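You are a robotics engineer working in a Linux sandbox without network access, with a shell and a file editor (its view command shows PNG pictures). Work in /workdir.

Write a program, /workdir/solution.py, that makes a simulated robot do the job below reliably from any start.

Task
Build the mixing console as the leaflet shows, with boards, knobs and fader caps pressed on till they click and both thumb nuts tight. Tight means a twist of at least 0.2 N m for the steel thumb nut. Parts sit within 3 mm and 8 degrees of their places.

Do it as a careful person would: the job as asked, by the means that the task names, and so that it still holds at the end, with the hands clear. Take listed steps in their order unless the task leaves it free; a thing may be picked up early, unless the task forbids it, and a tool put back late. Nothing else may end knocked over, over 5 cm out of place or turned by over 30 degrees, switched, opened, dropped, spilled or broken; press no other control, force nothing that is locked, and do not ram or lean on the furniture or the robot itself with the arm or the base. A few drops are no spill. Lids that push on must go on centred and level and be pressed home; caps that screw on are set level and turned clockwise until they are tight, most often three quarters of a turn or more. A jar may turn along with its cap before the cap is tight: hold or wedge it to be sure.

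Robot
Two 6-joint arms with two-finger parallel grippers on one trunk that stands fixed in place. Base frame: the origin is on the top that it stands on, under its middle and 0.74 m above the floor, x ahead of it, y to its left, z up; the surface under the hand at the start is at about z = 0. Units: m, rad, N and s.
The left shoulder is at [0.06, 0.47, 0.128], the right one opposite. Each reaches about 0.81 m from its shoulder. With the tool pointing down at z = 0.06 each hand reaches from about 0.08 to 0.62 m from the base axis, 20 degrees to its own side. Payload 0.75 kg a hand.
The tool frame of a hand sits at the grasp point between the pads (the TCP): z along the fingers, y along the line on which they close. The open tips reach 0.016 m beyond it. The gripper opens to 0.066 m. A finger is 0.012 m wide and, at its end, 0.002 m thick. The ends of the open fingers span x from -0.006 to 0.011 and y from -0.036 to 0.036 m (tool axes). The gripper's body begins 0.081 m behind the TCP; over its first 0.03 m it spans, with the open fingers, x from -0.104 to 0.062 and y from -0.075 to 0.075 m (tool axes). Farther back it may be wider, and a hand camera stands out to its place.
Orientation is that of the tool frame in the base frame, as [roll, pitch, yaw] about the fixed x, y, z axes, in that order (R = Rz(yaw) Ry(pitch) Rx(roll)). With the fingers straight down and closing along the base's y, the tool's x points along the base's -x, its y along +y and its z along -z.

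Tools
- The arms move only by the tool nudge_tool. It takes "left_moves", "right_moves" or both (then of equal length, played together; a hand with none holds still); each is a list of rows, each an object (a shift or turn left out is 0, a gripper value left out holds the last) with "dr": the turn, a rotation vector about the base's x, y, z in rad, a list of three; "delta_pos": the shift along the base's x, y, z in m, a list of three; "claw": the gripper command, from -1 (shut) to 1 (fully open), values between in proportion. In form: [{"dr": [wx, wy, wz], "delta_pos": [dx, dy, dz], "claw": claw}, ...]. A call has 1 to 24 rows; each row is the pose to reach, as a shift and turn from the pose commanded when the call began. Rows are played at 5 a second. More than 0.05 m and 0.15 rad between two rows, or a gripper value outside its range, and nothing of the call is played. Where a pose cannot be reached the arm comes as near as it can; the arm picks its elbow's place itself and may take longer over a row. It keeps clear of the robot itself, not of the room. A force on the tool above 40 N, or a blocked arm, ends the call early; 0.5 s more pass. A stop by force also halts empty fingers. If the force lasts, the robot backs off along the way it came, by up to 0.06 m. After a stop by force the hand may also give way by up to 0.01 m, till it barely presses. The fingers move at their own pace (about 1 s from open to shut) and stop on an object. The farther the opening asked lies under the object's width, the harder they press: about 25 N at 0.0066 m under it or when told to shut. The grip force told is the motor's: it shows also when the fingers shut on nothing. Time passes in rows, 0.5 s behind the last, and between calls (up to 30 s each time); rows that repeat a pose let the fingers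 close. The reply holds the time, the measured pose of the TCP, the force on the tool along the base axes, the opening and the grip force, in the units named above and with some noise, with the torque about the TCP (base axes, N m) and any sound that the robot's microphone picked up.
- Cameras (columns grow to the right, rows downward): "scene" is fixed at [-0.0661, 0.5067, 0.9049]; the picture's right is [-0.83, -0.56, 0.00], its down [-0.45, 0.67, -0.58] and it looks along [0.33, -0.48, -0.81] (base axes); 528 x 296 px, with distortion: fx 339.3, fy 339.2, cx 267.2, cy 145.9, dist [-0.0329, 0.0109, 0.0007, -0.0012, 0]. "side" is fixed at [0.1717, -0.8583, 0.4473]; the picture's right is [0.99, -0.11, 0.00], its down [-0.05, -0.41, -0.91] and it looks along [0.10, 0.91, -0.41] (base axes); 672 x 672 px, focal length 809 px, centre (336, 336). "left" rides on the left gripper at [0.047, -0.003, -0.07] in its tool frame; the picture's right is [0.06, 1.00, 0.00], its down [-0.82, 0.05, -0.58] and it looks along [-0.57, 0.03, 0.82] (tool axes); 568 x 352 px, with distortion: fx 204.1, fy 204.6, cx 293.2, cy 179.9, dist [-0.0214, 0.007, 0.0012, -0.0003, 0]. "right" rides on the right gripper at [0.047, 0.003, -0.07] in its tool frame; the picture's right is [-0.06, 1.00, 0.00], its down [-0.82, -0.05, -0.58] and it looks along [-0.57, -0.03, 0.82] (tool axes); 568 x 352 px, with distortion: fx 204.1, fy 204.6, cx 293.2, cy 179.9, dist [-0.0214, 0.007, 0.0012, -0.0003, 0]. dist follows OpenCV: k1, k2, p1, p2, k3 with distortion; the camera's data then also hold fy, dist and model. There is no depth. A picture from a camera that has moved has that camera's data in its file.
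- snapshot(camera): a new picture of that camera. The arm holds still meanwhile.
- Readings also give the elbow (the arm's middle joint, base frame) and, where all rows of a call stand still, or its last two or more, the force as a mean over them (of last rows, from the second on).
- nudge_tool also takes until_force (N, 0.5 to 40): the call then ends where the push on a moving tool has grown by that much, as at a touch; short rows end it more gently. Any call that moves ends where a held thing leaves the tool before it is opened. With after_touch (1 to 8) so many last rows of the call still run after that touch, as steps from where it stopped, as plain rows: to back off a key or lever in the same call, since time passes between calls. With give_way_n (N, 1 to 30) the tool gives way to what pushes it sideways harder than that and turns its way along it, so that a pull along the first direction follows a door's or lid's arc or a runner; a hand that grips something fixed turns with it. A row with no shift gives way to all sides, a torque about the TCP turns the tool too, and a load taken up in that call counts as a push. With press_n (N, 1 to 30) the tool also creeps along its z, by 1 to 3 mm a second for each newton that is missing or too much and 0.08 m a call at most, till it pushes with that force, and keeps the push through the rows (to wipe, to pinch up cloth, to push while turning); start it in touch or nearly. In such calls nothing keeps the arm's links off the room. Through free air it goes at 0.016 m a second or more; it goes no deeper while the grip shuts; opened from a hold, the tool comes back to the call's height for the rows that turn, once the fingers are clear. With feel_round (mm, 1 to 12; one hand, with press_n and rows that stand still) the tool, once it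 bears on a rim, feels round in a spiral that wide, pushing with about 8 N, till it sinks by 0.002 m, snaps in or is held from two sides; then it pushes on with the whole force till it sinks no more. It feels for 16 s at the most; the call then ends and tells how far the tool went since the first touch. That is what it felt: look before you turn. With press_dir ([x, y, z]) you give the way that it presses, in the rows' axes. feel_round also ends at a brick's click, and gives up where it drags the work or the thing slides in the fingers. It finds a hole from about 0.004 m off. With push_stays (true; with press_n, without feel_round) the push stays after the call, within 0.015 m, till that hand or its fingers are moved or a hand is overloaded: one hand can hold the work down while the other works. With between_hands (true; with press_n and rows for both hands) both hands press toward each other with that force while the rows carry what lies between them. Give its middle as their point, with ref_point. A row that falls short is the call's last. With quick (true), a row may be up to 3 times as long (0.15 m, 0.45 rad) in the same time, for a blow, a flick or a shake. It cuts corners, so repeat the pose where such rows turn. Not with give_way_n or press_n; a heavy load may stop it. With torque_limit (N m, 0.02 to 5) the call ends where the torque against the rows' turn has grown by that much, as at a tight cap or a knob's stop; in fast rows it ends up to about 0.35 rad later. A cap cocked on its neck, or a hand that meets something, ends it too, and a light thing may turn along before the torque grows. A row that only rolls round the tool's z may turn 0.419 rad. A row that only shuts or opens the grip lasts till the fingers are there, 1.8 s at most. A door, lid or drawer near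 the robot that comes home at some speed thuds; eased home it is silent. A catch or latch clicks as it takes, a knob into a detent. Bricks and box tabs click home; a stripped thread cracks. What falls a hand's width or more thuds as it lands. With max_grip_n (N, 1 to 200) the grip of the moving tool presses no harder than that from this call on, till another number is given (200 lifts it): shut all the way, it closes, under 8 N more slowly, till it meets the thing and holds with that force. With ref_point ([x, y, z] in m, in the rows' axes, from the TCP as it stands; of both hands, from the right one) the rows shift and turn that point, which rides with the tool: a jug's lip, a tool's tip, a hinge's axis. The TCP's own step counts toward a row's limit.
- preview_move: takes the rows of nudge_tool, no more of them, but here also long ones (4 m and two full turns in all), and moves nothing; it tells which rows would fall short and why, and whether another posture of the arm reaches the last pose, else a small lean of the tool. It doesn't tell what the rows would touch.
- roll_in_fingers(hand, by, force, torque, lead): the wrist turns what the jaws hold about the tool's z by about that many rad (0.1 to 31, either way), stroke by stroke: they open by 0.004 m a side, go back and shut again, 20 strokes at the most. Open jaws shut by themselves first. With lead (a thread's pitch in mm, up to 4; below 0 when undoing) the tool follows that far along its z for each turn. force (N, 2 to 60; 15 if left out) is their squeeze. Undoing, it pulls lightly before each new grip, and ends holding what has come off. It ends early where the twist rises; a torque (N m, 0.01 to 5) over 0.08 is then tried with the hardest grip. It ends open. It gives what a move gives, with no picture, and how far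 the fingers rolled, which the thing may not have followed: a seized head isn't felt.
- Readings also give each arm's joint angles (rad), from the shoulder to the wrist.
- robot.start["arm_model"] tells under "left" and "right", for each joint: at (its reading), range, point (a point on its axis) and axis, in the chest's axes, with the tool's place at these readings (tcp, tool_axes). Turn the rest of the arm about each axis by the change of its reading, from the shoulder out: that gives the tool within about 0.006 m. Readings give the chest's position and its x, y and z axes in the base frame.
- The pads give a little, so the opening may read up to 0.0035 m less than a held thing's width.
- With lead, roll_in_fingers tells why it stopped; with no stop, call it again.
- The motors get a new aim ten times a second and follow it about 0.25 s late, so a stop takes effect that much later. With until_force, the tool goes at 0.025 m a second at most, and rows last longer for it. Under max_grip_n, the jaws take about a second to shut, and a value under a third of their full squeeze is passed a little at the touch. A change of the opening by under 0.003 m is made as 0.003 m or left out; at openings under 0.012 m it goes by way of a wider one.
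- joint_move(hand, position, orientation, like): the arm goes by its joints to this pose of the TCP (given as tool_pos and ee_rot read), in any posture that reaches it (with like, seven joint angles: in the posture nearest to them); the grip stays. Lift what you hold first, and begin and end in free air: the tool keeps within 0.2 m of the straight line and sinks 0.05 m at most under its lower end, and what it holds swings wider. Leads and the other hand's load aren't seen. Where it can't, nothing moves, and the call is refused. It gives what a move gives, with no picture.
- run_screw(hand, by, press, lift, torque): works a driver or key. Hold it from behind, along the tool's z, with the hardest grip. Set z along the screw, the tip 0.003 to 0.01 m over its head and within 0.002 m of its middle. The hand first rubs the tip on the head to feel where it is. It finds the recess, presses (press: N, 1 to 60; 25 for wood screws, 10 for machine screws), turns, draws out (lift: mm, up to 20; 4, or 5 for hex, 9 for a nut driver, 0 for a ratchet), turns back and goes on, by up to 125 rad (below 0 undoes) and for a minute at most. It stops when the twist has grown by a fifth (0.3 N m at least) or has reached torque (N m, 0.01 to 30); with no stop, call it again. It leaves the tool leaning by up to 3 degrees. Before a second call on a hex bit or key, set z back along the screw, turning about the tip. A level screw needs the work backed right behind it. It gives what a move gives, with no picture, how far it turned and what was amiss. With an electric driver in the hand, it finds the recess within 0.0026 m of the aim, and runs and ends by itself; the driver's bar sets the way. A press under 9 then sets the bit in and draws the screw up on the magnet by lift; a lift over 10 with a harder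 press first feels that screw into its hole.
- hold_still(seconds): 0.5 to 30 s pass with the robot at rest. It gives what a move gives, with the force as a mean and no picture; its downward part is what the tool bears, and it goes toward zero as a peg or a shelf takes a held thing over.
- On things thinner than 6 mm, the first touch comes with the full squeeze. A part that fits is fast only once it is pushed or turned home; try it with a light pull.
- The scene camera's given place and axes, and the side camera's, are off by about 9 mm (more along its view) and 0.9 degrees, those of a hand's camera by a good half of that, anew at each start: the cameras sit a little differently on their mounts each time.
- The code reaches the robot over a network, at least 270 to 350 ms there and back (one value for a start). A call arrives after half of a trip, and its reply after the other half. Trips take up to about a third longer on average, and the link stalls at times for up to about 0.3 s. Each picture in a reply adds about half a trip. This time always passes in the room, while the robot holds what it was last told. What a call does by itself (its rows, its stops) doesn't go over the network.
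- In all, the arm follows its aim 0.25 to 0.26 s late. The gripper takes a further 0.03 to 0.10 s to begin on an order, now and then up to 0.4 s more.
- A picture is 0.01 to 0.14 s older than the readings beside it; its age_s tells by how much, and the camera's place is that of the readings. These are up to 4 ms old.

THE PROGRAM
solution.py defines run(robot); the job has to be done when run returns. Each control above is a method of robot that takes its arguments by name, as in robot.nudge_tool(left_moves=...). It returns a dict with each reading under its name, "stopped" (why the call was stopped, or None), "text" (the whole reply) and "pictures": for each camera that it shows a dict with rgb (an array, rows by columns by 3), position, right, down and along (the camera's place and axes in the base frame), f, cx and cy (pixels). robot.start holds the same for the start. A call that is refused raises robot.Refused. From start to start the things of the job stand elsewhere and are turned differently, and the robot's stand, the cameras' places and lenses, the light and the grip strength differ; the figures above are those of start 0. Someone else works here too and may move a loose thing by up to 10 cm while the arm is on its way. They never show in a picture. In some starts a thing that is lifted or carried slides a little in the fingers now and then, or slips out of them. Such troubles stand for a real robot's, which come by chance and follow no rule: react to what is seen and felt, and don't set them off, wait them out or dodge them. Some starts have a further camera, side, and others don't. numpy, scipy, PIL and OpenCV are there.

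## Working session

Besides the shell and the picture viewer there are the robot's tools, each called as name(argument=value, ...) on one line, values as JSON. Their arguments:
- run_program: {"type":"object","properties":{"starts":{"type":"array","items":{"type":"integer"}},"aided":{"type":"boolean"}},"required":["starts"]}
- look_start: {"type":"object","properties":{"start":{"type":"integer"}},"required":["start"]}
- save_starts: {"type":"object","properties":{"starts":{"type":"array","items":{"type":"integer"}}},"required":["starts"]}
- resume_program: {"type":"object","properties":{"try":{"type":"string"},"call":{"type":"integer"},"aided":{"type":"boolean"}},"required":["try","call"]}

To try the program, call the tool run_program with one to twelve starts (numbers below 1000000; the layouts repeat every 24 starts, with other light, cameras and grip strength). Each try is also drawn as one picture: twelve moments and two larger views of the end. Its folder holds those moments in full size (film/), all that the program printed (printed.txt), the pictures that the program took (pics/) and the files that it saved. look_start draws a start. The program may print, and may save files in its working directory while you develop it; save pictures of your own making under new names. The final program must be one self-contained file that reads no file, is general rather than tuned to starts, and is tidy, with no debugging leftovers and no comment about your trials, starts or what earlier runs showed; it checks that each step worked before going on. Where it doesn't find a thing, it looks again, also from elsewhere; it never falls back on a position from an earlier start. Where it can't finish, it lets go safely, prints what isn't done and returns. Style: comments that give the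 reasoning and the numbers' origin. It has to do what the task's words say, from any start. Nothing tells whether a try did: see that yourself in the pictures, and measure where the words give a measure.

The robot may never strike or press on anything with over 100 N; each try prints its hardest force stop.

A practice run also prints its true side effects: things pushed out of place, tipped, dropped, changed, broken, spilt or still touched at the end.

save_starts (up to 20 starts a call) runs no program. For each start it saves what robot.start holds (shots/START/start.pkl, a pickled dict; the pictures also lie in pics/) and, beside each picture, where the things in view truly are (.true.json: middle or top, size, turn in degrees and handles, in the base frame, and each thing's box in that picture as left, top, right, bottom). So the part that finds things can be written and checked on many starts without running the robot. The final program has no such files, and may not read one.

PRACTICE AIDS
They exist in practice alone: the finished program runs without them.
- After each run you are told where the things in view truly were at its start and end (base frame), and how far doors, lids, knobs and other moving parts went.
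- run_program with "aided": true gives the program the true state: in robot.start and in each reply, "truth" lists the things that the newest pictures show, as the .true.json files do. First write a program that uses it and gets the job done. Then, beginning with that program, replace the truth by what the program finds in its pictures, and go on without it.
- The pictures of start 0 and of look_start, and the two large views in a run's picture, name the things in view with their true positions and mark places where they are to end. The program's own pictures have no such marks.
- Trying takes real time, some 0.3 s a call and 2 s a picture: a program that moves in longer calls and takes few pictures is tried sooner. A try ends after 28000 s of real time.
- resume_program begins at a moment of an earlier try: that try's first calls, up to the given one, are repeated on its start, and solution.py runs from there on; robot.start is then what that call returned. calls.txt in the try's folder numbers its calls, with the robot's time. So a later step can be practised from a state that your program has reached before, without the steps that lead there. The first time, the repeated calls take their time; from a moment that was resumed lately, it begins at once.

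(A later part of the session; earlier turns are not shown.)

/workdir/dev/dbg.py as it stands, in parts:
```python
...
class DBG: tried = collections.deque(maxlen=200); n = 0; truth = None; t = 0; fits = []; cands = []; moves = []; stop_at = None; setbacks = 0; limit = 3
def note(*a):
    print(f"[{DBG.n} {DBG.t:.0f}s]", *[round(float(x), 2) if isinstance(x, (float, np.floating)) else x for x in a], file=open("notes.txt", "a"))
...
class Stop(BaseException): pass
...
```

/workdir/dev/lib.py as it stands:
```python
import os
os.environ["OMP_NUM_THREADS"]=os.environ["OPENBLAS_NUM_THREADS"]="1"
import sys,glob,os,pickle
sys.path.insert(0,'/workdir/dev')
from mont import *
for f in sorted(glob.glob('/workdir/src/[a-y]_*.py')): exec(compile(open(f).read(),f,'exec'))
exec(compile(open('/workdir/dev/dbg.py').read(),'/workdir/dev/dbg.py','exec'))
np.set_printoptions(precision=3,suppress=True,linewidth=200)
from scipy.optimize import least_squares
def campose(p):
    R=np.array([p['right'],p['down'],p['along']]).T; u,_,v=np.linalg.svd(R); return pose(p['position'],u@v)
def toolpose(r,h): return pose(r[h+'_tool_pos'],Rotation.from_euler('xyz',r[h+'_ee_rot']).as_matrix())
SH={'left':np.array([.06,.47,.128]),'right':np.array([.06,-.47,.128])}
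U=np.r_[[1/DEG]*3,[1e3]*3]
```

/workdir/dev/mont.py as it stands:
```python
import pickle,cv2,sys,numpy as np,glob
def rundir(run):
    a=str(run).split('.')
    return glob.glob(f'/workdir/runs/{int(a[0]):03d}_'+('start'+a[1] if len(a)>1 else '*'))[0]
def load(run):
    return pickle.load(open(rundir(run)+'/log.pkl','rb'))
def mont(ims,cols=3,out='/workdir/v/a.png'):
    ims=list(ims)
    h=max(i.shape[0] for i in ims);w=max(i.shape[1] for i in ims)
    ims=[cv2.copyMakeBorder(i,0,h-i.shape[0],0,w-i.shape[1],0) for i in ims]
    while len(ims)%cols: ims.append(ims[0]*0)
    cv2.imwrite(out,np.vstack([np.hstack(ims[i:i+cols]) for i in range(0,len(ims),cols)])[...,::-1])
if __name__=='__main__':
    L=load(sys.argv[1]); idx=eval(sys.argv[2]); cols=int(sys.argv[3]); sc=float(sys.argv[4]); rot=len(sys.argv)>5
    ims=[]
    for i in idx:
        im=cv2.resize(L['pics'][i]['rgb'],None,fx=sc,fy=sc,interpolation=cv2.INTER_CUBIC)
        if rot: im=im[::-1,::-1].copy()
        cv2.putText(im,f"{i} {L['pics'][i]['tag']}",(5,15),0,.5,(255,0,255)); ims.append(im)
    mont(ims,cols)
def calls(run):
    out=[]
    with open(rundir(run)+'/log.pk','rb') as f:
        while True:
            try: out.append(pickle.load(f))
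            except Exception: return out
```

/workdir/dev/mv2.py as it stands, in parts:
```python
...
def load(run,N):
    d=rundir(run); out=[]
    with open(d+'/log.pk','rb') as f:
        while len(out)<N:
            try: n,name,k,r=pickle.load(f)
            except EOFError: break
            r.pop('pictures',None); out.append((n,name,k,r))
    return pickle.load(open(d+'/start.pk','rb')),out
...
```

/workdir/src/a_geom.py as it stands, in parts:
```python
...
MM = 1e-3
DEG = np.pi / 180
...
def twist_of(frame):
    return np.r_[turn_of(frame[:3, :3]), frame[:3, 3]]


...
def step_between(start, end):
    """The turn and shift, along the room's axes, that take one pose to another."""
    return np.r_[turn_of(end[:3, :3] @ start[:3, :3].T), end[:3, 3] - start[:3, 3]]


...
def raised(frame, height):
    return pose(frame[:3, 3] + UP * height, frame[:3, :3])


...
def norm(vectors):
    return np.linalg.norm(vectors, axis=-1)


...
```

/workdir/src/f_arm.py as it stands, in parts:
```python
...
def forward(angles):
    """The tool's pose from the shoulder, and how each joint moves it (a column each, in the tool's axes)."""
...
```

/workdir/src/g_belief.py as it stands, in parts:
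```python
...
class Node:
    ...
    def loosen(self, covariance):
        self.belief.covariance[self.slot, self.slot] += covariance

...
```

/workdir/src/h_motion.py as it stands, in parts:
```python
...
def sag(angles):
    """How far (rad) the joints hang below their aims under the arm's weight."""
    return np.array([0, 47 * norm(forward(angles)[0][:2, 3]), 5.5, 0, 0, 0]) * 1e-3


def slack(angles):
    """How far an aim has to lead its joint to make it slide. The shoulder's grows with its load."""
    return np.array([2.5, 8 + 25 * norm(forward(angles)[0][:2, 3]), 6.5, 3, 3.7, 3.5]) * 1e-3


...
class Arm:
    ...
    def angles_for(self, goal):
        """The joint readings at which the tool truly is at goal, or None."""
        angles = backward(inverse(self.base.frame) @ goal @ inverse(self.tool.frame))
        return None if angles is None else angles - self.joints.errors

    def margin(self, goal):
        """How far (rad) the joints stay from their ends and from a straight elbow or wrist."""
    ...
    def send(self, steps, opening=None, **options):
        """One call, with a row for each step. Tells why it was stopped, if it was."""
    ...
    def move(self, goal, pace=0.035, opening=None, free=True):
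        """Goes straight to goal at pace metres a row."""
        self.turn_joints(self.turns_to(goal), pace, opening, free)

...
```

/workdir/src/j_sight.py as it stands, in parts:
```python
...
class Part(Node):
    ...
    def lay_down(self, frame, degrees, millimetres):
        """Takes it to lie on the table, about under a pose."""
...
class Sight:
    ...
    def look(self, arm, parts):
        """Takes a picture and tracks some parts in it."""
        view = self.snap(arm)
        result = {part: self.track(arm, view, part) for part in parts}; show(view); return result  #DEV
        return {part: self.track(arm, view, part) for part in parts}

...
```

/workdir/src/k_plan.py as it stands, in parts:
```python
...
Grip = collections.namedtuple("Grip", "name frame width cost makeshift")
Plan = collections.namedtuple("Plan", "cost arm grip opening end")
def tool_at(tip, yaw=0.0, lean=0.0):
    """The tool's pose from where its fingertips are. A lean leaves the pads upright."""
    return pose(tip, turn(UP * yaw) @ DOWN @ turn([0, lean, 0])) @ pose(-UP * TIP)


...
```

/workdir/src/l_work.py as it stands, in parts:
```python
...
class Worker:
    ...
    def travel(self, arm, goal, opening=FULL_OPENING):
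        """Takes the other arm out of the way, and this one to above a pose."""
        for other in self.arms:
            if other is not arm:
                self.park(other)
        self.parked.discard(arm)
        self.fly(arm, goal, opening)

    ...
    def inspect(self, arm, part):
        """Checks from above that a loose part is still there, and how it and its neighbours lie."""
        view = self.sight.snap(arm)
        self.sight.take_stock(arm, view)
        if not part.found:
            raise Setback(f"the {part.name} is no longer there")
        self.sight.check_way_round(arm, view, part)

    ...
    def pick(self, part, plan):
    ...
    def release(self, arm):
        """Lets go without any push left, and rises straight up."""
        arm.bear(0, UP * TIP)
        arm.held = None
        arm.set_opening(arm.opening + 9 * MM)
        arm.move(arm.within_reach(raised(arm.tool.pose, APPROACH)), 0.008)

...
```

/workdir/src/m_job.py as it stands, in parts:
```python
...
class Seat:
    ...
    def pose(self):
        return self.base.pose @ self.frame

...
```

```bash
cd /workdir/dev; cat mv2.py | head -50; cat > t.py <<'E'
from lib import *
np.set_printoptions(precision=1,suppress=True,linewidth=200)
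for s,a,b in ((55,105,111),(52,80,86),(70,98,104),(50,82,88)):
    M=pickle.load(open(rundir(f'21.{s}')+'/moves.pk','rb'))
    for n,h,st,tu,pace,free,aims,rd in M:
        if a<=n<=b: print(s,n,'want',tu[:5]*1e3,'got',(rd-st)[:5]*1e3,'lag',(rd-sag(aims)-aims)[:5]*1e3,'slack',slack(st)[1].round(4)*1e3)
E
python3 t.py
```

```text
from lib import *
import sys
np.set_printoptions(precision=1,suppress=True,linewidth=200)
def load(run,N):
    d=rundir(run); out=[]
    with open(d+'/log.pk','rb') as f:
        while len(out)<N:
            try: n,name,k,r=pickle.load(f)
            except EOFError: break
            r.pop('pictures',None); out.append((n,name,k,r))
    return pickle.load(open(d+'/start.pk','rb')),out
if __name__=='__main__':
  st,L=load(sys.argv[1],int(sys.argv[2])); h='right'
  C=pose(-SH[h])@toolpose(st,h); rows=[]
  for n,name,k,r in L:
    if name=='nudge_tool' and h+'_moves' in k:
        m=k[h+'_moves'][-1]; C=stepped(C,np.r_[m['dr'],m['delta_pos']]); T=pose(-SH[h])@toolpose(r,h)
        if r['stopped']: print('stop',n); break
        rows.append((n,C,T,np.array(r[h+'_joint angles'])))
  def res(x):
    out=[]
    for n,C,T,j in rows:
        a=backward(stepped(C,x[:6])); q=backward(T)
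        out.append((a-q) if a is not None else np.ones(6)*.1)
    return np.array(out)
  def f(x):
    R=res(x).copy(); reach=np.array([norm(T[:2,3]) for _,_,T,_ in rows]); R[:,1]-=x[6]+x[7]*reach; R[:,2]-=x[8]
    return (R/np.array([2.5,15,5,3,4,3.5])*1e3).ravel()
  x=least_squares(f,np.zeros(9),loss='soft_l1').x; print(x*1e3); R=res(x)
  fm=lambda v:' '.join(f'{a*1e3:6.1f}' for a in v)
  for (n,C,T,j),r in zip(rows,R):
    if int(sys.argv[3])<=n<=int(sys.argv[4]): print(n,'aim-read',fm(r),'| q',fm(backward(T)[[1,2,4]]),'| j',fm(j[[1,3,5]]-backward(T)[[1,2,4]]))
  print((f(x).reshape(-1,6)*[2.5,15,5,3,4,3.5]).std(axis=0))
55 105 want [ -16.4   14.8  106.1   46.9 -109.9] got [ -14.6   14.2  113.8   49.1 -110.9] lag [ 1.7 -0.8  7.7  2.2 -0.9] slack 22.1
55 107 want [  0.   10.9   0.   -5.3 -11.1] got [ -0.1  12.7   7.1  -7.2 -13.8] lag [-0.1  1.6  7.1 -1.9 -2.7] slack 22.1
55 108 want [ 0.  -5.5  0.   2.2 -3.4] got [  0.1  -0.8   8.1   1.6 -10.3] lag [ 0.1  4.5  8.1 -0.7 -6.9] slack 22.1
55 109 want [ 0.  -9.   0.   0.5  0.1] got [-0.1 -0.9 -2.9 -0.   3.6] lag [-0.1  7.9 -2.9 -0.5  3.6] slack 22.1
55 110 want [ 0.  -6.5  0.   0.7 -1.2] got [ 0.2 -1.5  8.4  1.2 -8.7] lag [ 0.2  4.9  8.4  0.5 -7.6] slack 22.1
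55 111 want [ 0.  -9.5  0.  -1.1  0.5] got [ 0.1 -1.3 -1.9 -3.7  4.6] lag [ 0.1  8.1 -1.9 -2.7  4.2] slack 22.1
52 80 want [  0.4  90.2 -38.7  -8.9 -55.9] got [ -0.3  83.4 -36.4  -6.6 -53.1] lag [-0.8 -6.9  2.2  2.3  2.9] slack 22.9
52 82 want [ 0.  19.1  0.  -0.8 -9.6] got [  0.1  18.4  23.1  -0.6 -23.8] lag [  0.1  -0.9  23.1   0.3 -14.2] slack 23.2
52 83 want [  0.  -11.    0.   -0.7  -1.6] got [ -0.2 -15.9  15.8   0.2 -13.8] lag [ -0.2  -5.1  15.8   0.9 -12.2] slack 23.2
52 84 want [ 0.  -3.1  0.  -0.6  1.1] got [ 0.4 -1.4 16.3 -0.2 -6.7] lag [ 0.4  1.5 16.3  0.4 -7.7] slack 23.2
52 85 want [ 0.  -9.8  0.  -1.7 -3.4] got [  0.3  -2.7 -38.   -0.2  19.9] lag [  0.3   7.  -38.    1.4  23.3] slack 23.099999999999998
52 86 want [ 0.  12.1  0.  -1.4  2.9] got [-0.3 25.5 -8.6  0.3  9. ] lag [-0.3 13.3 -8.6  1.8  6. ] slack 23.2
70 98 want [  -3.4    7.1  129.3   -6.3 -136.2] got [  -0.5    5.8  158.6   -6.8 -149.8] lag [  2.9  -1.5  29.3  -0.5 -13.5] slack 22.9
70 100 want [  0.    1.2   0.   -9.  -12.9] got [  0.3  -0.3  24.9  -8.5 -26.8] lag [  0.3  -1.6  24.9   0.5 -13.9] slack 22.9
70 101 want [  0.  -10.5   0.   -2.1  -5.2] got [-1.1 -4.4  2.2  0.2 -8. ] lag [-1.1  6.   2.2  2.3 -2.9] slack 22.9
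70 102 want [ 0.  -7.6  0.   0.6  0.7] got [-0.8 -7.1 11.5  3.8 -2.2] lag [-0.8  0.4 11.5  3.1 -3. ] slack 23.0
70 103 want [ 0.  -6.7  0.  -1.2 -6.2] got [-0.6 -3.7  1.7  0.4 -7. ] lag [-0.6  2.8  1.7  1.6 -0.9] slack 22.9
70 104 want [ 0.  -4.   0.  -0.  -0.7] got [  0.2  -9.6  26.8   0.1 -13.1] lag [  0.2  -5.7  26.8   0.1 -12.4] slack 23.0
50 82 want [ -0.7  85.1 -31.5  -2.  -62.3] got [ -2.4  90.3 -13.   -3.7 -75.9] lag [ -1.7   5.   18.5  -1.7 -13.6] slack 22.4
50 84 want [ 0.  -0.4  0.   6.5 -7. ] got [ 0.4 -0.8 -4.2  8.6 -6.4] lag [ 0.4 -0.5 -4.2  2.1  0.6] slack 22.700000000000003
50 85 want [ 0.   0.2  0.  -3.2  3.7] got [ -0.1   5.  -35.5  -2.8  27.1] lag [ -0.1   4.7 -35.5   0.4  23.4] slack 22.8
50 86 want [ 0.  15.3  0.  -0.1  1.2] got [-0.1 12.2  6.9 -0.2 -1.9] lag [-0.1 -3.2  6.9 -0.1 -3.1] slack 22.8
50 87 want [ 0.  -0.   0.   0.5 -2.1] got [ 0.4  0.2  7.2  3.2 -9.6] lag [ 0.4  0.1  7.2  2.6 -7.5] slack 22.700000000000003
50 88 want [ 0.  -4.4  0.  -3.6  2.7] got [ -0.1   1.3 -34.6  -4.5  24.3] lag [ -0.1   5.6 -34.6  -0.9  21.6] slack 22.700000000000003
```

```bash
cd /workdir/dev; cat > t.py <<'E'
from lib import *
np.set_printoptions(precision=1,suppress=True,linewidth=200)
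R=[]
for d in glob.glob('/workdir/runs/0[12][81]_*/moves.pk'):
    for n,h,st,tu,pace,free,aims,rd in pickle.load(open(d,'rb')):
        if free and tu[2]==0:
            e=step_between(forward(st+tu)[0],forward(rd)[0]); R.append([st[2],abs((rd-st)[2])*1e3,abs(e[5])*1e3,norm(e[3:5])*1e3])
R=np.array(R)
for a,b in zip((.4,.6,.65,.7,.75,.8,.85,.9,1,1.2,1.5),(.6,.65,.7,.75,.8,.85,.9,1,1.2,1.5,3)):
    m=R[(R[:,0]>=a)&(R[:,0]<b)]
    if len(m): print(a,b,len(m),[np.percentile(m[:,i],[50,90,99]) for i in (1,2,3)])
E
python3 t.py; cd /tmp; grep -h "PLAN" m_start*/notes.txt | sed -E 's/\[[0-9]+ [0-9]+s\]//; s/(red|yellow|green|blue) /\1_/' | awk '$11<0.3 && $12=="None" {print $2,$8,$11}' | sort | tr '\n' ';'
```

```text
0.4 0.6 48 [array([ 8.7, 23.9, 36.8]), array([2.4, 6.2, 8. ]), array([0.8, 1.6, 2.2])]
0.6 0.65 30 [array([ 7.1, 17.3, 29.4]), array([1.8, 5.1, 7.4]), array([0.7, 1.6, 1.8])]
0.65 0.7 74 [array([ 6.6, 15.6, 25.4]), array([1.8, 4.6, 7.6]), array([0.8, 1.3, 2.6])]
0.7 0.75 103 [array([ 4.1, 10.9, 20.9]), array([1.3, 3.8, 5.1]), array([0.7, 1.3, 1.9])]
0.75 0.8 149 [array([ 2.3,  8.3, 21.1]), array([0.7, 2.7, 4.2]), array([0.5, 1.1, 1.6])]
0.8 0.85 47 [array([ 3.7, 10.1, 17.7]), array([1.5, 2.7, 4.7]), array([0.5, 1. , 2.2])]
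0.85 0.9 44 [array([ 2.6, 10.3, 15.3]), array([0.8, 3.6, 4.6]), array([0.6, 1.2, 1.8])]
0.9 1 143 [array([ 2.2,  9.2, 15. ]), array([1.1, 3.6, 4.8]), array([0.6, 1.2, 1.8])]
1 1.2 261 [array([ 1.3,  4.8, 13.3]), array([0.8, 2.2, 4.3]), array([0.6, 1.2, 2.1])]
1.2 1.5 412 [array([0.5, 2.2, 5.3]), array([0.3, 1.8, 4.3]), array([0.5, 0.9, 1.5])]
1.5 3 1640 [array([ 0.4,  1.7, 25.5]), array([ 0.3,  1.8, 14.4]), array([0.6, 1.1, 3.3])]
knob 0.0 0.28;meter 0.0 0.2;meter 0.0 0.23;meter 0.0 0.24;meter 0.0 0.27;nut 0.0 0.28;nut 0.54 0.15;nut 0.54 0.17;nut 0.54 0.18;nut 0.54 0.23;nut 0.54 0.23;red_board 0.16 0.19;red_board 0.16 0.21;red_board 0.16 0.27;red_board 0.54 0.18;red_board 0.54 0.22;red_board 0.54 0.29;red_cap 0.16 0.28;
```

```bash
cd /workdir; n=$(grep "SEAT rear" runs/021_start54/notes.txt | cut -c2-4); m=$(grep "SEAT red board's" runs/021_start54/notes.txt | cut -c2-4); W=170 ./nt 21.54 $((n+1)) $m '(PLAN|PECK|lower|sunk|SEATED|CHECK.*nut|ROLL| nut \[|SLID)' | sed -E 's/est \[[^]]*\] true-est/d/'; echo; ./nt 21.54 $n $n PLAN
```

```text
328 CHECK shut nut d [2. 1.7 -0.] yaw -0.67 -103.0 tilt 0.0 0
330 inhand nut [-0. 0.6 0.3 -0.8 0.1 0.6] [0.3 -0.6 -1.1] 24.2
330 CHECK held nut d [0.9 1.7 -0.2] yaw -0.9 -103.0 tilt 1.13 0
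330 PUT DOWN nut [120. 60.]
338 PLAN nut 0.01 left open 38.2 grip 0.0 margin 0.6 0.47 None
350 CHECK shut nut d [0.3 1.6 -0.] yaw 58.92 -44.0 tilt 0.0 0
352 inhand nut [-0.3 -0. -0. 0.7 0.1 0.5] [-0.1 -0. 0.] 24.2
352 CHECK held nut d [0.7 1.3 0.2] yaw 58.84 -44.0 tilt 0.29 0
355 inhand nut [-0.1 0. -0. 0.7 0.1 0.4] [0.4 -0.2 -0.8] 24.2
355 CHECK held nut d [-0. 1.1 0.9] yaw 88.74 -15.0 tilt 0.39 0
357 inhand nut [-0.1 0. -0. 0.7 0. 0.3] [0.2 -0.1 -0.5] 24.2
357 CHECK held nut d [0.1 1.4 1.1] yaw 88.71 -15.0 tilt 0.13 1
360 PECK nut [0. 0.] [-0.1 -0.2] [0.7 -0.7 -0.1 0. 0.3 5.6] [0.1 -0.2]
361 inhand nut [0.1 0.2 -0. 0.7 0. 0.3] [0.4 -0.2 -0.6] 24.2
361 CHECK held nut d [0.2 1.2 0.9] yaw 88.79 -15.0 tilt 1.17 2
361 sunk? [0.9 -0.7 -0. -0. 0.3 5.]
362 lower [0.7 -0.6 -0. 0.2 0.1 -1.3] [1.2 -0.4 1.7]
368 SEATED rear thumb nut True False [0. 0. -0. 0.1 -0. -0.]
368 CHECK seated nut d [-0. 1. -0.] yaw 88.8 -15.0 tilt 0.04 0
374 ROLL -2.25 -2.49 lag -11.31 twist 0.03 [0.9 -1.7 -1.3] 36.1 [381.8 128.2 60.6]
375 nut [-0. -0. 0. -0.2 -0.1 -0.3]
375 CHECK nut d [-0. 1.1 0.2] yaw 88.82 -15.0 tilt 0.05 0
378 ROLL 5.0 2.5 lag 10.78 twist 0.04 [-1.2 1.2 0.] 24.4 [382.4 128. 55.1]
379 ROLL -5.0 -2.48 lag -8.21 twist -0.02 [1.4 -1.5 0.5] 36.3 [382.6 128.1 55.4]
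380 nut [-0. -0. 0. -0.2 -0.1 -1.2]
380 CHECK nut d [-0. 2.1 0.2] yaw 88.83 66.0 tilt 0.05 0
381 ROLL 5.0 2.5 lag 15.62 twist 0.01 [1.7 -3.3 0.] 25.1 [382.7 128. 55.1]
382 ROLL -5.0 -2.47 lag -10.43 twist -0.03 [-1.5 0.7 -0.4] 36.1 [382.3 128.3 55.3]
383 nut [-0. -0. 0. -0.3 -0.2 -2.1]
383 CHECK nut d [-0. 2.1 0.1] yaw 88.84 140.0 tilt 0.06 0
384 ROLL 5.0 2.51 lag 9.41 twist 0.03 [0.9 -0.9 -0.1] 24.4 [382.3 128. 55.]
385 ROLL -5.01 -2.49 lag -5.19 twist -0.02 [-2.3 2.2 -1.1] 36.3 [382.2 128.9 55.6]
386 nut [-0.1 -0.1 0. -0.3 -0.2 -2.9]
386 CHECK nut d [0. 2.1 0.9] yaw 88.84 -144.0 tilt 0.08 0
391 ROLL 5.0 2.5 lag 14.24 twist 0.02 [1.6 -0.3 -0.3] 25.1 [382.4 128.2 53.1]
392 ROLL -5.0 -2.48 lag -8.58 twist 0.0 [-1.7 0.7 -1.4] 36.1 [381.8 129. 53.1]
393 nut [-0.1 -0.1 0. -0.4 -0.2 -3.7]
393 CHECK nut d [0.1 2. 0.7] yaw 88.85 -70.0 tilt 0.11 0
395 ROLL 5.0 -2.04 lag 0.0 twist -0.12 [1.7 -2.3 1.6] 24.6 [382.5 127.9 52.9]
396 ROLL -0.46 -2.52 lag 18.94 twist -0.03 [0.2 0.4 0.5] 35.4 [382. 128.2 53.]
397 nut [-0.1 -0.1 0. -0.4 -0.2 -3.6]
397 CHECK nut d [0.1 2. 0.6] yaw 88.85 -95.0 tilt 0.13 0
403 ROLL 0.5 -2.14 lag 0.0 twist -0.05 [1.9 -0.8 3.] 24.4 [382.9 128.7 53.]
404 ROLL 0.04 -2.14 lag 32.87 twist 0.31 [0.8 -2.4 1.2] 24.4 [383. 128.8 53.]
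410 SEATED rear thumb nut True True [-0.1 -0.1 0. -0.4 -0.2 -3.6]
410 CHECK seated nut d [0.1 2.1 0.6] yaw 88.86 -113.0 tilt 0.12 0
410 PLAN knob 0.01 left open 32.0 grip 0.0 margin 0.45 0.49 None

320 PLAN nut 0.16 right open 38.2 grip 0.0 margin 0.45 0.5 [120. 60.]
```

```bash
cd /workdir; n=$(grep "SEAT rear" runs/021_start70/notes.txt | cut -c2-4); m=$(grep "SEAT red board's" runs/021_start70/notes.txt | cut -c2-4); W=170 ./nt 21.70 $((n+1)) $m '(PECK|SEATED|ROLL|SETB)' | cut -c1-100 | grep -v "ROLL -"; ./nt 21.70 $((n+1)) $m 'CHECK +nut' | sed -E 's/.*est \[[^ ]* [^ ]* ([^]]*)\] true-est \[[^ ]* [^ ]* ([^]]*)\] yaw [^ ]* ([^ ]*).*/\1+\2 @\3/' | tr '\n' ';'
```

```text
391 SETBACK the right hand doesn't get where it is sent
423 PECK nut [0. 0.] [0.1 -1.] [0.4 1.2 -0. -0.6 -0.5 4.8] [0.2 -0.8]
431 SEATED rear thumb nut True False [0. -0. -0. -0. 0. 0.]
445 ROLL 5.0 2.53 lag 5.46 twist 0.03 [0.6 -3.3 0.3] 24.5 [320.6 130.5 55.3]
453 ROLL 5.0 2.51 lag 13.95 twist 0.07 [-2.5 0.8 2.8] 24.8 [319.3 131.2 56.3]
461 ROLL 5.0 2.52 lag 16.3 twist 0.04 [0.4 -3.2 0.] 24.5 [321.1 131. 55.9]
469 ROLL 5.0 2.53 lag 15.62 twist 0.07 [-0.2 -4. -0.2] 25.2 [321. 131. 56.4]
477 ROLL 5.0 2.52 lag 13.43 twist 0.09 [-3.3 0.5 -0.1] 24.8 [321.2 131.4 54.]
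483 ROLL 5.0 2.51 lag 13.52 twist 0.06 [2.1 -3.9 2.3] 25.2 [321.4 131.3 54.4]
491 ROLL 5.0 2.51 lag 10.25 twist 0.04 [2. -3.2 -0.1] 24.8 [321.3 131.4 52.9]
499 ROLL 5.0 1.29 lag 0.0 twist -0.18 [-0.1 -0.1 0.7] 24.8 [322.1 132.3 52.9]
507 ROLL 0.5 -2.03 lag 20.51 twist 0.2 [1.7 -1.5 -0.5] 25.2 [322.3 132.9 52.2]
508 ROLL 0.04 -2.0 lag 19.89 twist 0.14 [2.7 -1.7 2.1] 25.2 [322.2 132.6 52.1]
512 ROLL 5.0 -2.24 lag 0.0 twist -0.32 [1.4 -4. 0.2] 24.8 [321.4 130.6 52.6]
520 ROLL 0.5 -2.05 lag 42.18 twist 0.25 [1.4 -1.2 0.5] 24.8 [321.7 132.8 49.]
521 ROLL 0.04 -2.01 lag 34.61 twist 0.26 [2.5 -1.9 2.] 24.8 [321.8 132.7 49.]
529 ROLL 5.0 -2.42 lag 0.0 twist -0.15 [0. 0.4 0.7] 25.6 [321.7 132.6 49.4]
537 ROLL 0.5 -2.05 lag 29.11 twist 0.25 [1.4 -0.7 -0.1] 24.8 [322.3 134.4 49.2]
538 ROLL 0.04 -2.01 lag 33.2 twist 0.26 [2.5 -0.9 -0.3] 24.8 [322.4 134.5 49.2]
545 ROLL 5.0 -2.39 lag 0.0 twist -0.16 [0.4 -4.8 0.] 25.6 [320.7 129.7 51.3]
553 ROLL 0.5 -2.04 lag 32.92 twist 0.28 [-2. 0.6 0.5] 24.8 [321.1 133.2 48.9]
554 ROLL 0.04 -2.0 lag 30.94 twist 0.28 [-0.4 -0.7 -0.3] 24.8 [321. 133.3 48.8]
562 ROLL 5.0 -2.42 lag 0.0 twist -0.17 [0.1 -0.7 0.5] 25.6 [321.3 132.3 49.9]
568 SEATED rear thumb nut True False [-0.3 0.3 -0. -0.6 -0.6 -4.9]
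568 SETBACK the rear thumb nut isn't fast
578 ROLL 5.0 -2.39 lag 0.0 twist -0.26 [1.9 -3.7 -0.1] 24.8 [319.3 128.7 51.]
586 ROLL 0.5 -2.07 lag 39.65 twist 0.26 [-1.1 1.4 -0.2] 24.8 [319.8 132.2 48.7]
587 ROLL 0.04 -2.03 lag 35.67 twist 0.21 [1.4 -0.6 -0.4] 24.8 [320. 132.4 48.8]
595 ROLL 5.0 -2.12 lag 0.0 twist -0.2 [-0.4 -7.4 -0.3] 23.8 [315.9 125.8 49.3]
603 ROLL 0.5 -2.12 lag 0.0 twist -0.0 [-0.7 -0.2 -0.6] 24.5 [319. 131.7 48.5]
604 ROLL 0.04 -2.11 lag 27.12 twist 0.32 [-1.2 -1.4 0.4] 24.5 [319. 131.6 48.5]
610 SEATED rear thumb nut True True [-0.3 0.4 -0. -0.5 -0.5 -5.1]
42.8+0.2 @8.0;42.+0. @86.0;41.4+-0.4 @157.0;40.8+0.2 @-122.0;40.3+-0.3 @-39.0;39.6+-0.6 @32.0;38.9+-0.9 @100.0;38.1+-0.1 @-177.0;37.6+-0.6 @-18.0;37.6+-0.6 @-21.0;37.6+-0.6 @-30.0;37.7+-0.7 @-31.0;37.7+-0.7 @-31.0;37.7+-0.7 @-32.0;38.+-1. @-31.0;38.1+-1.1 @-32.0;37.2+-0.2 @-32.0;37.2+-0.2 @-32.0;37.4+-0.4 @-33.0;37.7+-0.7 @-34.0;
```

```bash
cd /workdir; W=170 ./nt 21.54 200 240 '(PLAN|PECK|lower|sunk|SEATED|seated|look case)'; grep -h "SEATED face\|lower" runs/0{18,21}_*/notes.txt | grep -B1 "SEATED face" | grep lower | sed -E 's/.*lower//; s/ +/ /g' | tr '\n' ';'; ls runs/021_start54/ov | sort -n | tr '\n' ' ' | cut -c150-420
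```

```text
200 look case 0.91/1085 0.5; blue board 0.94/205 0.1;
200 SEATED blue board True True [-0. 0. 0. -0. -0. -0.]
200 CHECK seated blue board est [303.8 -30.2 28.] true-est [0.2 1.2 -0.] yaw -91.06 -91.0 tilt 0.03 0
200 PLAN plate 0.04 left open 24.5 grip 0.0 margin 0.43 0.48 None
215 look case 1.00/130 0.3; plate 0.98/464 0.5;
219 look case 1.00/58 0.1; plate 0.99/478 0.3;
221 PECK plate [0. 0.] [-0.2 -0.1] [-0.7 1.1 0. -0.8 -0.7 11.4] [0.7 0.8]
222 look case 1.00/58 0.3; plate 0.97/503 0.2;
222 sunk? [-0.7 1.2 0.1 -0.9 -0.6 11.3]
223 lower [-0.6 0.9 0.1 -1. -0.8 4.1] [-0.5 1. -5.4]
224 lower [-0.4 0.7 -0. -1.1 -1.2 1.5] [-3.1 1.4 1.5]
230 look case 0.97/112 0.5; plate 0.99/433 1.8;
230 SEATED faceplate True False [0.1 0.4 -0. -0.2 -0.2 0.2]
230 CHECK seated plate est [322.7 29.6 41.7] true-est [0.3 1.4 1.3] yaw -91.1 -91.0 tilt 0.41 1
230 PLAN nut 0.01 right open 38.2 grip 0.0 margin 0.46 0.52 None
233 look case 0.89/300 2.6; leaflet 1.00/182 0.7; red cap 1.00/19 0.7; green cap 0.96/56 0.8; blue cap 0.71/44 0.5; nut 0.87/32 0.4; nut 0.91/47 0.6;
 [-1.3 1.1 0. -0.6 0.7 -1.7] [ 0.6 0. -2.9]; [-1.2 1.4 0.2 -1.1 0. 1.4] [ 0.7 -1. -1.1]; [-1. 1.2 -0. -0.8 -0.7 -1.3] [-0.4 -1.1 -2. ]; [-0.2 0.6 -0.1 -1. -0.3 0. ] [-0.2 1.1 -1.4]; [-1.3 1.8 -0.2 -0.9 -1.1 -1.5] [ 0.5 0.7 -1.7]; [-1.6 1.4 0.1 -1. -0.6 -1.4] [ 1. -0.8 -1.5]; [-0.5 1.3 -0.1 -0.8 -1. -2.1] [ 0.4 0.8 -3.6]; [-1.6 1.3 -0.3 -0.7 -0.9 -1.9] [-0.8 0.2 -2.4]; [-1.4 1.5 0. -1.3 -0.6 -2. ] [-1.6 3.8 -3.5]; [-1.2 1.2 -0. -0.8 -0.6 -1.4] [-1.2 1.9 -3. ]; [-0.4 0.7 -0. -1.1 -1.2 1.5] [-3.1 1.4 1.5]; [-0.9 1.1 -0.1 -1.1 -1.8 -1.8] [-2.4 3.9 -2.9]; [-1.1 1.5 0. -0.2 -0.6 2. ] [ 1.8 -1.5 -1.1]; [ 4.5 1.8 -0. -0.9 0. -1. ] [ 1.5 -1.7 -0.9]; [-3.7 -0.1 -0.1 -0.6 -0.2 -1.2] [ 0. -0.7 0.1]; [-1.2 1.7 -0. -0.8 -1. -2.3] [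 0.2 -0.9 -2.7]; [-1.4 1.6 -0. -1. -0.8 -1.6] [ 0.4 -1.4 -1.1]; 64.jpg 70.jpg 75.jpg 78.jpg 87.jpg 90.jpg 92.jpg 99.jpg 108.jpg 112.jpg 115.jpg 120.jpg 123.jpg 125.jpg 132.jpg 141.jpg 143.jpg 146.jpg 151.jpg 154.jpg 156.jpg 161.jpg 169.jpg 171.jpg 174.jpg 180.jpg 183.jpg 185.jpg 192.jpg 200.jpg 203.jpg 206.jpg 212.jpg 215.jpg 217.jp
```

```bash
cd /workdir/dev; python3 - <<'E'
from mont import *
ims=[]
for s,ns in ((54,(230,410)),(68,None)):
    L=calls(f'21.{s}')
    if ns is None: ns=[int(l.split()[0][1:]) for l in open(rundir(f'21.{s}')+'/notes.txt') if 'SEATED face' in l or 'SEATED rear' in l]
    for n,nm,k,r in L:
        if n in ns: ims.append(cv2.resize(list(r['pictures'].values())[0]['rgb'],None,fx=1.3,fy=1.3,interpolation=cv2.INTER_CUBIC))
mont(ims,2)
E
```

```text
(no output)
```

View /workdir/v/a.png

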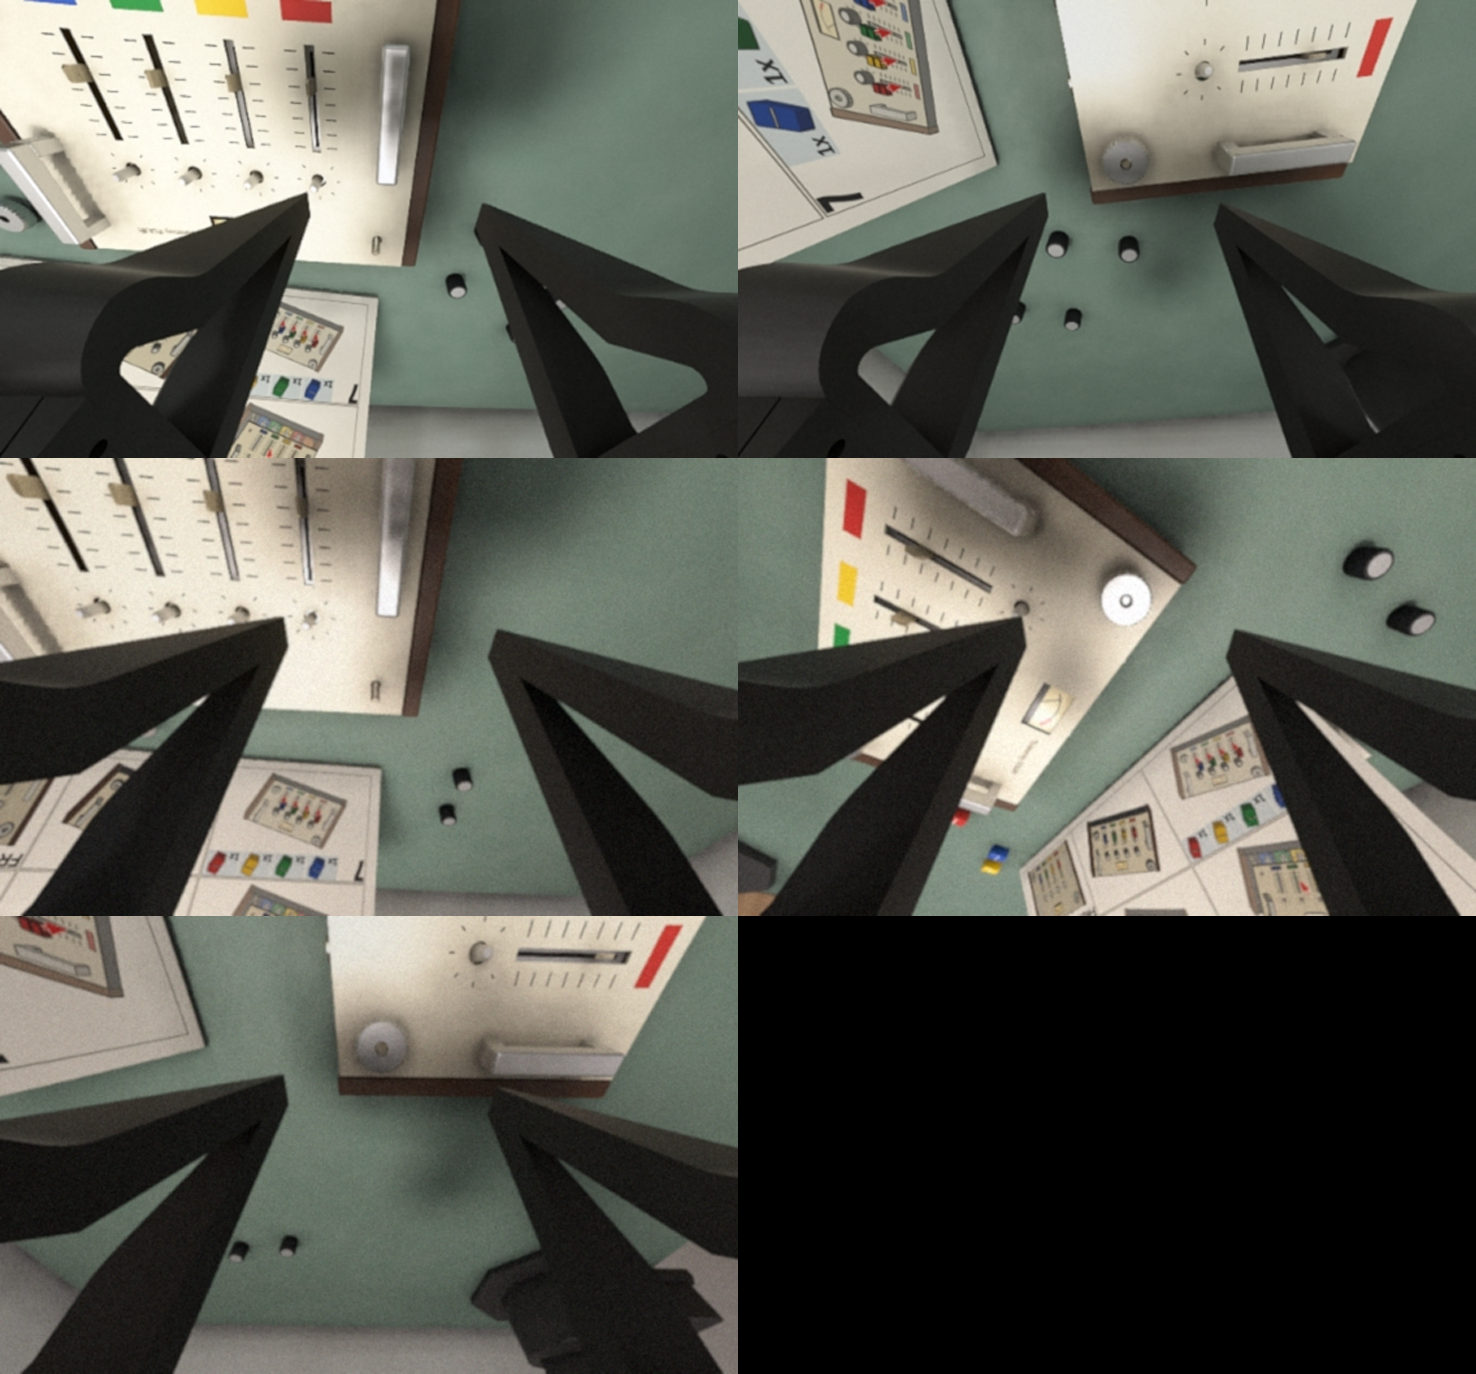

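```bash
cd /workdir; cat > dev/x1.py <<'E'
p=job.plate; arm=job.arms[0]
home=p.pose
for z,y,lean in VARS:
    best=None
    for yaw in (90,270):
        g=Grip((z,y,lean,yaw),tool_at(np.array([-103,y,z])*MM,yaw*DEG,(lean if yaw==90 else -lean)*DEG),.0095 if z<15 else .0105,0,False)
        a=arm.angles_for(p.pose@g.frame)
        if best is None or abs(a[5])<best[0]: best=abs(a[5]),g
    g=best[1]
    job.travel(arm,p.pose@g.frame); job.inspect(arm,p)
    try: job.pick(p,Plan(0,arm,g,.0245,0))
    except Setback as e: note('X fail',e)
    if not arm.held: continue
    out=[]
    for f in (200,20,14,10,7):
        arm.send([np.r_[0,0,0,0,0,h] for h in (0,0,0,.02,0,0)],0,max_grip_n=f)
        if arm.opening<.005: out.append('lost'); break
        p.loosen(p.leeway); p.best_share=0; job.sight.look(arm,[p])
        out.append((f,(twist_of(p.frame@g.frame)*U)[[0,1,5]],round(arm.opening*1e3,1),[t['tilt'] for t in DBG.truth if 'face' in t['name']]))
    note('X',z,y,lean,round(arm.margin(p.pose@g.frame),2),*out)
    arm.send([np.zeros(6)],0,max_grip_n=200)
    arm.move(raised(p.source@g.frame,-.001),.005,free=False); p.lay_down(p.pose,3,2); job.release(arm)
raise Stop()
E
./mk '{"state":"/workdir/runs/021_start62/st/203.pk","fix":"VARS=[(18,-2,0),(18.5,-2,12),(11,-1,0),(5,-1,0),(5,-1,12),(5,-4,0),(18,-6,0)]; exec(open(\"/workdir/dev/x1.py\").read())"}'
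```

```text
(no output)
```

resume_program(try="021_start62", call=203, aided=true)

```text
start 62: the program ran to its end; ended at 584 s after 121 calls; force stops 0; side effects: none; picture: runs/022_start62/film.png
truly, at the start (base frame, m): console case middle [0.327, -0.011, 0.024], turned -81.0 degrees; needle meter middle [0.427, -0.347, 0.011], turned -62.0 degrees; faceplate middle [0.244, 0.296, 0.014], turned -67.0 degrees; red channel board middle [0.127, -0.233, 0.016], turned -128.0 degrees; yellow channel board middle [0.264, -0.205, 0.016], turned -91.0 degrees; green channel board middle [0.26, -0.276, 0.016], turned -101.0 degrees; blue channel board middle [0.289, -0.367, 0.016], turned -96.0 degrees; steel thumb nut middle [0.404, -0.187, 0.007], turned -92.0 degrees; steel thumb nut middle [0.518, -0.231, 0.007], turned -65.0 degrees; red fader cap middle [0.393, -0.254, 0.007], turned -105.0 degrees; console knob middle [0.407, 0.168, 0.009], turned -107.0 degrees; yellow fader cap middle [0.459, -0.276, 0.007], turned -103.0 degrees; console knob middle [0.422, 0.365, 0.009], turned -63.0 degrees; green fader cap middle [0.356, -0.182, 0.007], turned -95.0 degrees; console knob middle [0.399, 0.216, 0.009], turned -79.0 degrees; blue fader cap middle [0.364, -0.305, 0.007], turned -105.0 degrees
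truly, at the end (base frame, m): console case middle [0.327, -0.011, 0.024], turned -81.0 degrees; needle meter middle [0.385, -0.003, 0.017], turned -81.0 degrees; faceplate middle [0.256, 0.294, 0.014], turned -67.0 degrees; red channel board middle [0.3, 0.045, 0.028], turned -81.0 degrees; yellow channel board middle [0.306, 0.006, 0.028], turned -81.0 degrees; green channel board middle [0.312, -0.034, 0.028], turned -81.0 degrees; blue channel board middle [0.318, -0.073, 0.028], turned -81.0 degrees; steel thumb nut middle [0.404, -0.187, 0.007], turned -92.0 degrees; steel thumb nut middle [0.518, -0.231, 0.007], turned -65.0 degrees; red fader cap middle [0.393, -0.254, 0.007], turned -105.0 degrees; console knob middle [0.407, 0.168, 0.009], turned -107.0 degrees; yellow fader cap middle [0.459, -0.276, 0.007], turned -103.0 degrees; console knob middle [0.422, 0.365, 0.009], turned -63.0 degrees; green fader cap middle [0.356, -0.182, 0.007], turned -95.0 degrees; console knob middle [0.399, 0.216, 0.009], turned -79.0 degrees; blue fader cap middle [0.364, -0.305, 0.007], turned -105.0 degrees
```

```bash
cd /workdir; grep "\] X\|CRASH\|SAID" runs/022_*/notes.txt | sed -E 's/array//g; s/np.float64//g; s/ +/ /g' | cut -c1-330
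```

```text
[225 419s] X 18 -2 0 0.09 (200, ([-1. , -0.8, 0.3]), 11.5, [2]) (20, ([-1.6, -0.8, 0.4]), 11.8, [2]) (14, ([-8.7, -0.4, 2.5]), 12.7, [9]) (10, ([-8.7, -0.5, 2.5]), 13.0, [9]) (7, ([-8.8, -0.2, 2.6]), 13.0, [9])
[251 460s] X 18.5 -2 12 0.27 (200, ([-1.1, -0.8, 0.1]), 11.5, [2]) (20, ([-1.9, -0.8, 0.3]), 11.8, [2]) (14, ([-8.1, -0.2, 2. ]), 12.7, [8]) (10, ([-8. , -0.2, 2. ]), 12.7, [8]) (7, ([-8.1, -0.1, 2.1]), 12.7, [8])
[266 488s] X fail the fingers didn't get the plate
[276 505s] X fail the fingers didn't get the plate
[286 522s] X fail the fingers didn't get the plate
[297 541s] X fail the fingers didn't get the plate
[319 574s] X 18 -6 0 0.09 (200, ([-1.2, -0.4, 1.2]), 11.5, [1]) (20, ([-1.9, -0.3, 1.3]), 11.8, [2]) (14, ([-8.6, 0.3, 3.3]), 12.7, [9]) (10, ([-8.2, 0.2, 3.2]), 12.7, [8]) (7, ([-8.4, 0.3, 3.4]), 12.7, [8])
```

```bash
cd /workdir; ./nt 22.62 252 300 "shut|settle" | cut -c1-120
```

```text
263 settle [-0. -0. 0.1 -1.2 -0. -5.3]
264 settle [-0.4 -0.9 0. -0.4 -0. -0.4]
265 shut 11.8
265 CHECK shut plate est [261.9 297.8 13.5] true-est [-5.9 -1.8 0.5] yaw -66.95 -67.0 tilt 0.0 0
273 settle [0. 0.3 -0.1 -0.2 0.5 -5.]
274 settle [-0.2 -0.2 -0.2 -1. 0. -0.7]
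275 shut 11.5
275 CHECK shut plate est [261.9 297.7 13.5] true-est [-5.9 -2.7 0.5] yaw -66.95 -67.0 tilt 0.01 0
283 settle [-0.1 -0.1 -0.1 0.2 -0. -5.1]
284 settle [-0.2 -0.3 -0. -0.9 0.3 -0.4]
285 shut 11.8
285 CHECK shut plate est [262. 297.6 13.5] true-est [-6. -2.6 0.5] yaw -66.98 -67.0 tilt 0.01 0
293 settle [0.1 0.1 0.2 -1. 0.1 -5.4]
294 settle [-0.2 -0.4 -0.1 -1.3 0.5 -1.3]
295 settle [-0.2 -1. -0.1 -0. 0.2 0.2]
296 shut 11.5
296 CHECK shut plate est [262. 297.5 13.5] true-est [-6. -2.5 0.5] yaw -66.98 -67.0 tilt 0.01 0
```

```bash
cd /workdir; sed -i 's/.0095 if z<15 else .0105/.0105/' dev/x1.py; ./mk '{"state":"/workdir/runs/021_start62/st/203.pk","fix":"VARS=[(15.5,-2,0),(11,-1,0),(5,-1,0),(5,-1,12),(5,-4,0),(5,2,0),(5,-12,0)]; exec(open(\"/workdir/dev/x1.py\").read())"}'
```

```text
(no output)
```

resume_program(try="021_start62", call=203, aided=true)

```text
start 62: the program ran to its end; ended at 687 s after 188 calls; force stops 0; side effects: none; picture: runs/023_start62/film.png
truly, at the start (base frame, m): console case middle [0.327, -0.011, 0.024], turned -81.0 degrees; needle meter middle [0.427, -0.347, 0.011], turned -62.0 degrees; faceplate middle [0.244, 0.296, 0.014], turned -67.0 degrees; red channel board middle [0.127, -0.233, 0.016], turned -128.0 degrees; yellow channel board middle [0.264, -0.205, 0.016], turned -91.0 degrees; green channel board middle [0.26, -0.276, 0.016], turned -101.0 degrees; blue channel board middle [0.289, -0.367, 0.016], turned -96.0 degrees; steel thumb nut middle [0.404, -0.187, 0.007], turned -92.0 degrees; steel thumb nut middle [0.518, -0.231, 0.007], turned -65.0 degrees; red fader cap middle [0.393, -0.254, 0.007], turned -105.0 degrees; console knob middle [0.407, 0.168, 0.009], turned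 -107.0 degrees; yellow fader cap middle [0.459, -0.276, 0.007], turned -103.0 degrees; console knob middle [0.422, 0.365, 0.009], turned -63.0 degrees; green fader cap middle [0.356, -0.182, 0.007], turned -95.0 degrees; console knob middle [0.399, 0.216, 0.009], turned -79.0 degrees; blue fader cap middle [0.364, -0.305, 0.007], turned -105.0 degrees
truly, at the end (base frame, m): console case middle [0.327, -0.011, 0.024], turned -81.0 degrees; needle meter middle [0.385, -0.003, 0.017], turned -81.0 degrees; faceplate middle [0.263, 0.293, 0.014], turned -68.0 degrees; red channel board middle [0.3, 0.045, 0.028], turned -81.0 degrees; yellow channel board middle [0.306, 0.006, 0.028], turned -81.0 degrees; green channel board middle [0.312, -0.034, 0.028], turned -81.0 degrees; blue channel board middle [0.318, -0.073, 0.028], turned -81.0 degrees; steel thumb nut middle [0.404, -0.187, 0.007], turned -92.0 degrees; steel thumb nut middle [0.518, -0.231, 0.007], turned -65.0 degrees; red fader cap middle [0.393, -0.254, 0.007], turned -105.0 degrees; console knob middle [0.407, 0.168, 0.009], turned -107.0 degrees; yellow fader cap middle [0.459, -0.276, 0.007], turned -103.0 degrees; console knob middle [0.422, 0.365, 0.009], turned -63.0 degrees; green fader cap middle [0.356, -0.182, 0.007], turned -95.0 degrees; console knob middle [0.399, 0.216, 0.009], turned -79.0 degrees; blue fader cap middle [0.364, -0.305, 0.007], turned -105.0 degrees
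```

```bash
cd /workdir; grep "\] X\|CRASH\|SAID" runs/023_*/notes.txt | sed -E 's/array//g; s/np.float64//g; s/ +/ /g' | cut -c1-330
```

```text
[226 421s] X 15.5 -2 0 0.1 (200, ([-0.7, -0.3, 1.3]), 11.8, [1]) (20, ([-1.4, -0.2, 1.4]), 11.8, [2]) (14, ([-9.1, 0. , 3.7]), 13.3, [9]) (10, ([-9. , -0.1, 3.6]), 13.3, [9]) (7, ([-9.2, 0.2, 3.7]), 13.3, [9])
[254 465s] X 11 -1 0 0.11 (200, ([-0.9, -0.5, 0.7]), 11.8, [1]) (20, ([-2.4, -0.5, 1. ]), 11.8, [3]) (14, ([-6.1, -0.3, 1.9]), 12.7, [7]) (10, ([-7.9, -0.1, 2.3]), 13.3, [8]) (7, ([-8. , -0.2, 2.5]), 13.3, [8])
[281 509s] X 5 -1 0 0.17 (200, ([-1.2, -0.6, 0.5]), 11.5, [2]) (20, ([-1.5, -0.6, 0.6]), 11.8, [2]) (14, ([-5.7, -0.4, 1.4]), 12.7, [6]) (10, ([-9.2, -0.2, 1.4]), 13.3, [10]) (7, ([-9.6, -0.2, 1.1]), 13.6, [10])
[308 552s] X 5 -1 12 0.33 (200, ([-0.6, -0.8, 0.9]), 11.8, [1]) (20, ([-1.6, -0.7, 1.1]), 11.8, [2]) (14, ([-5.3, -0.2, 1.9]), 12.7, [6]) (10, ([-7.7, -0.2, 2.4]), 13.3, [8]) (7, ([-8. , -0.1, 2.6]), 13.3, [8])
[334 593s] X 5 -4 0 0.17 (200, ([-1.2, -0.5, 0.8]), 11.5, [2]) (20, ([-1.6, -0.5, 0.8]), 11.8, [2]) (14, ([-5.2, -0.1, 1.5]), 12.4, [5]) (10, ([-8.2, -0.1, 1.4]), 13.3, [9]) (7, ([-8.2, -0.1, 1.4]), 13.3, [9])
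[360 635s] X 5 2 0 0.19 (200, ([-1. , -0.4, 0.8]), 11.5, [1]) (20, ([-1.3, -0.4, 0.9]), 11.8, [1]) (14, ([-4.8, -0.3, 1.5]), 12.4, [5]) (10, ([-8.6, -0.1, 1.3]), 13.3, [9]) (7, ([-8.9, 0.1, 1.2]), 13.6, [9])
[386 676s] X 5 -12 0 0.13 (200, ([-5.1, -0.4, 0.7]), 9.6, [5]) (20, ([-6.1, -0.3, 0.7]), 9.9, [6]) (14, ([-9. , -0.1, 1. ]), 10.2, [9]) (10, ([-9. , 0.1, 0.5]), 10.2, [9]) (7, ([-9.1, 0.3, 0.2]), 10.2, [9])
```

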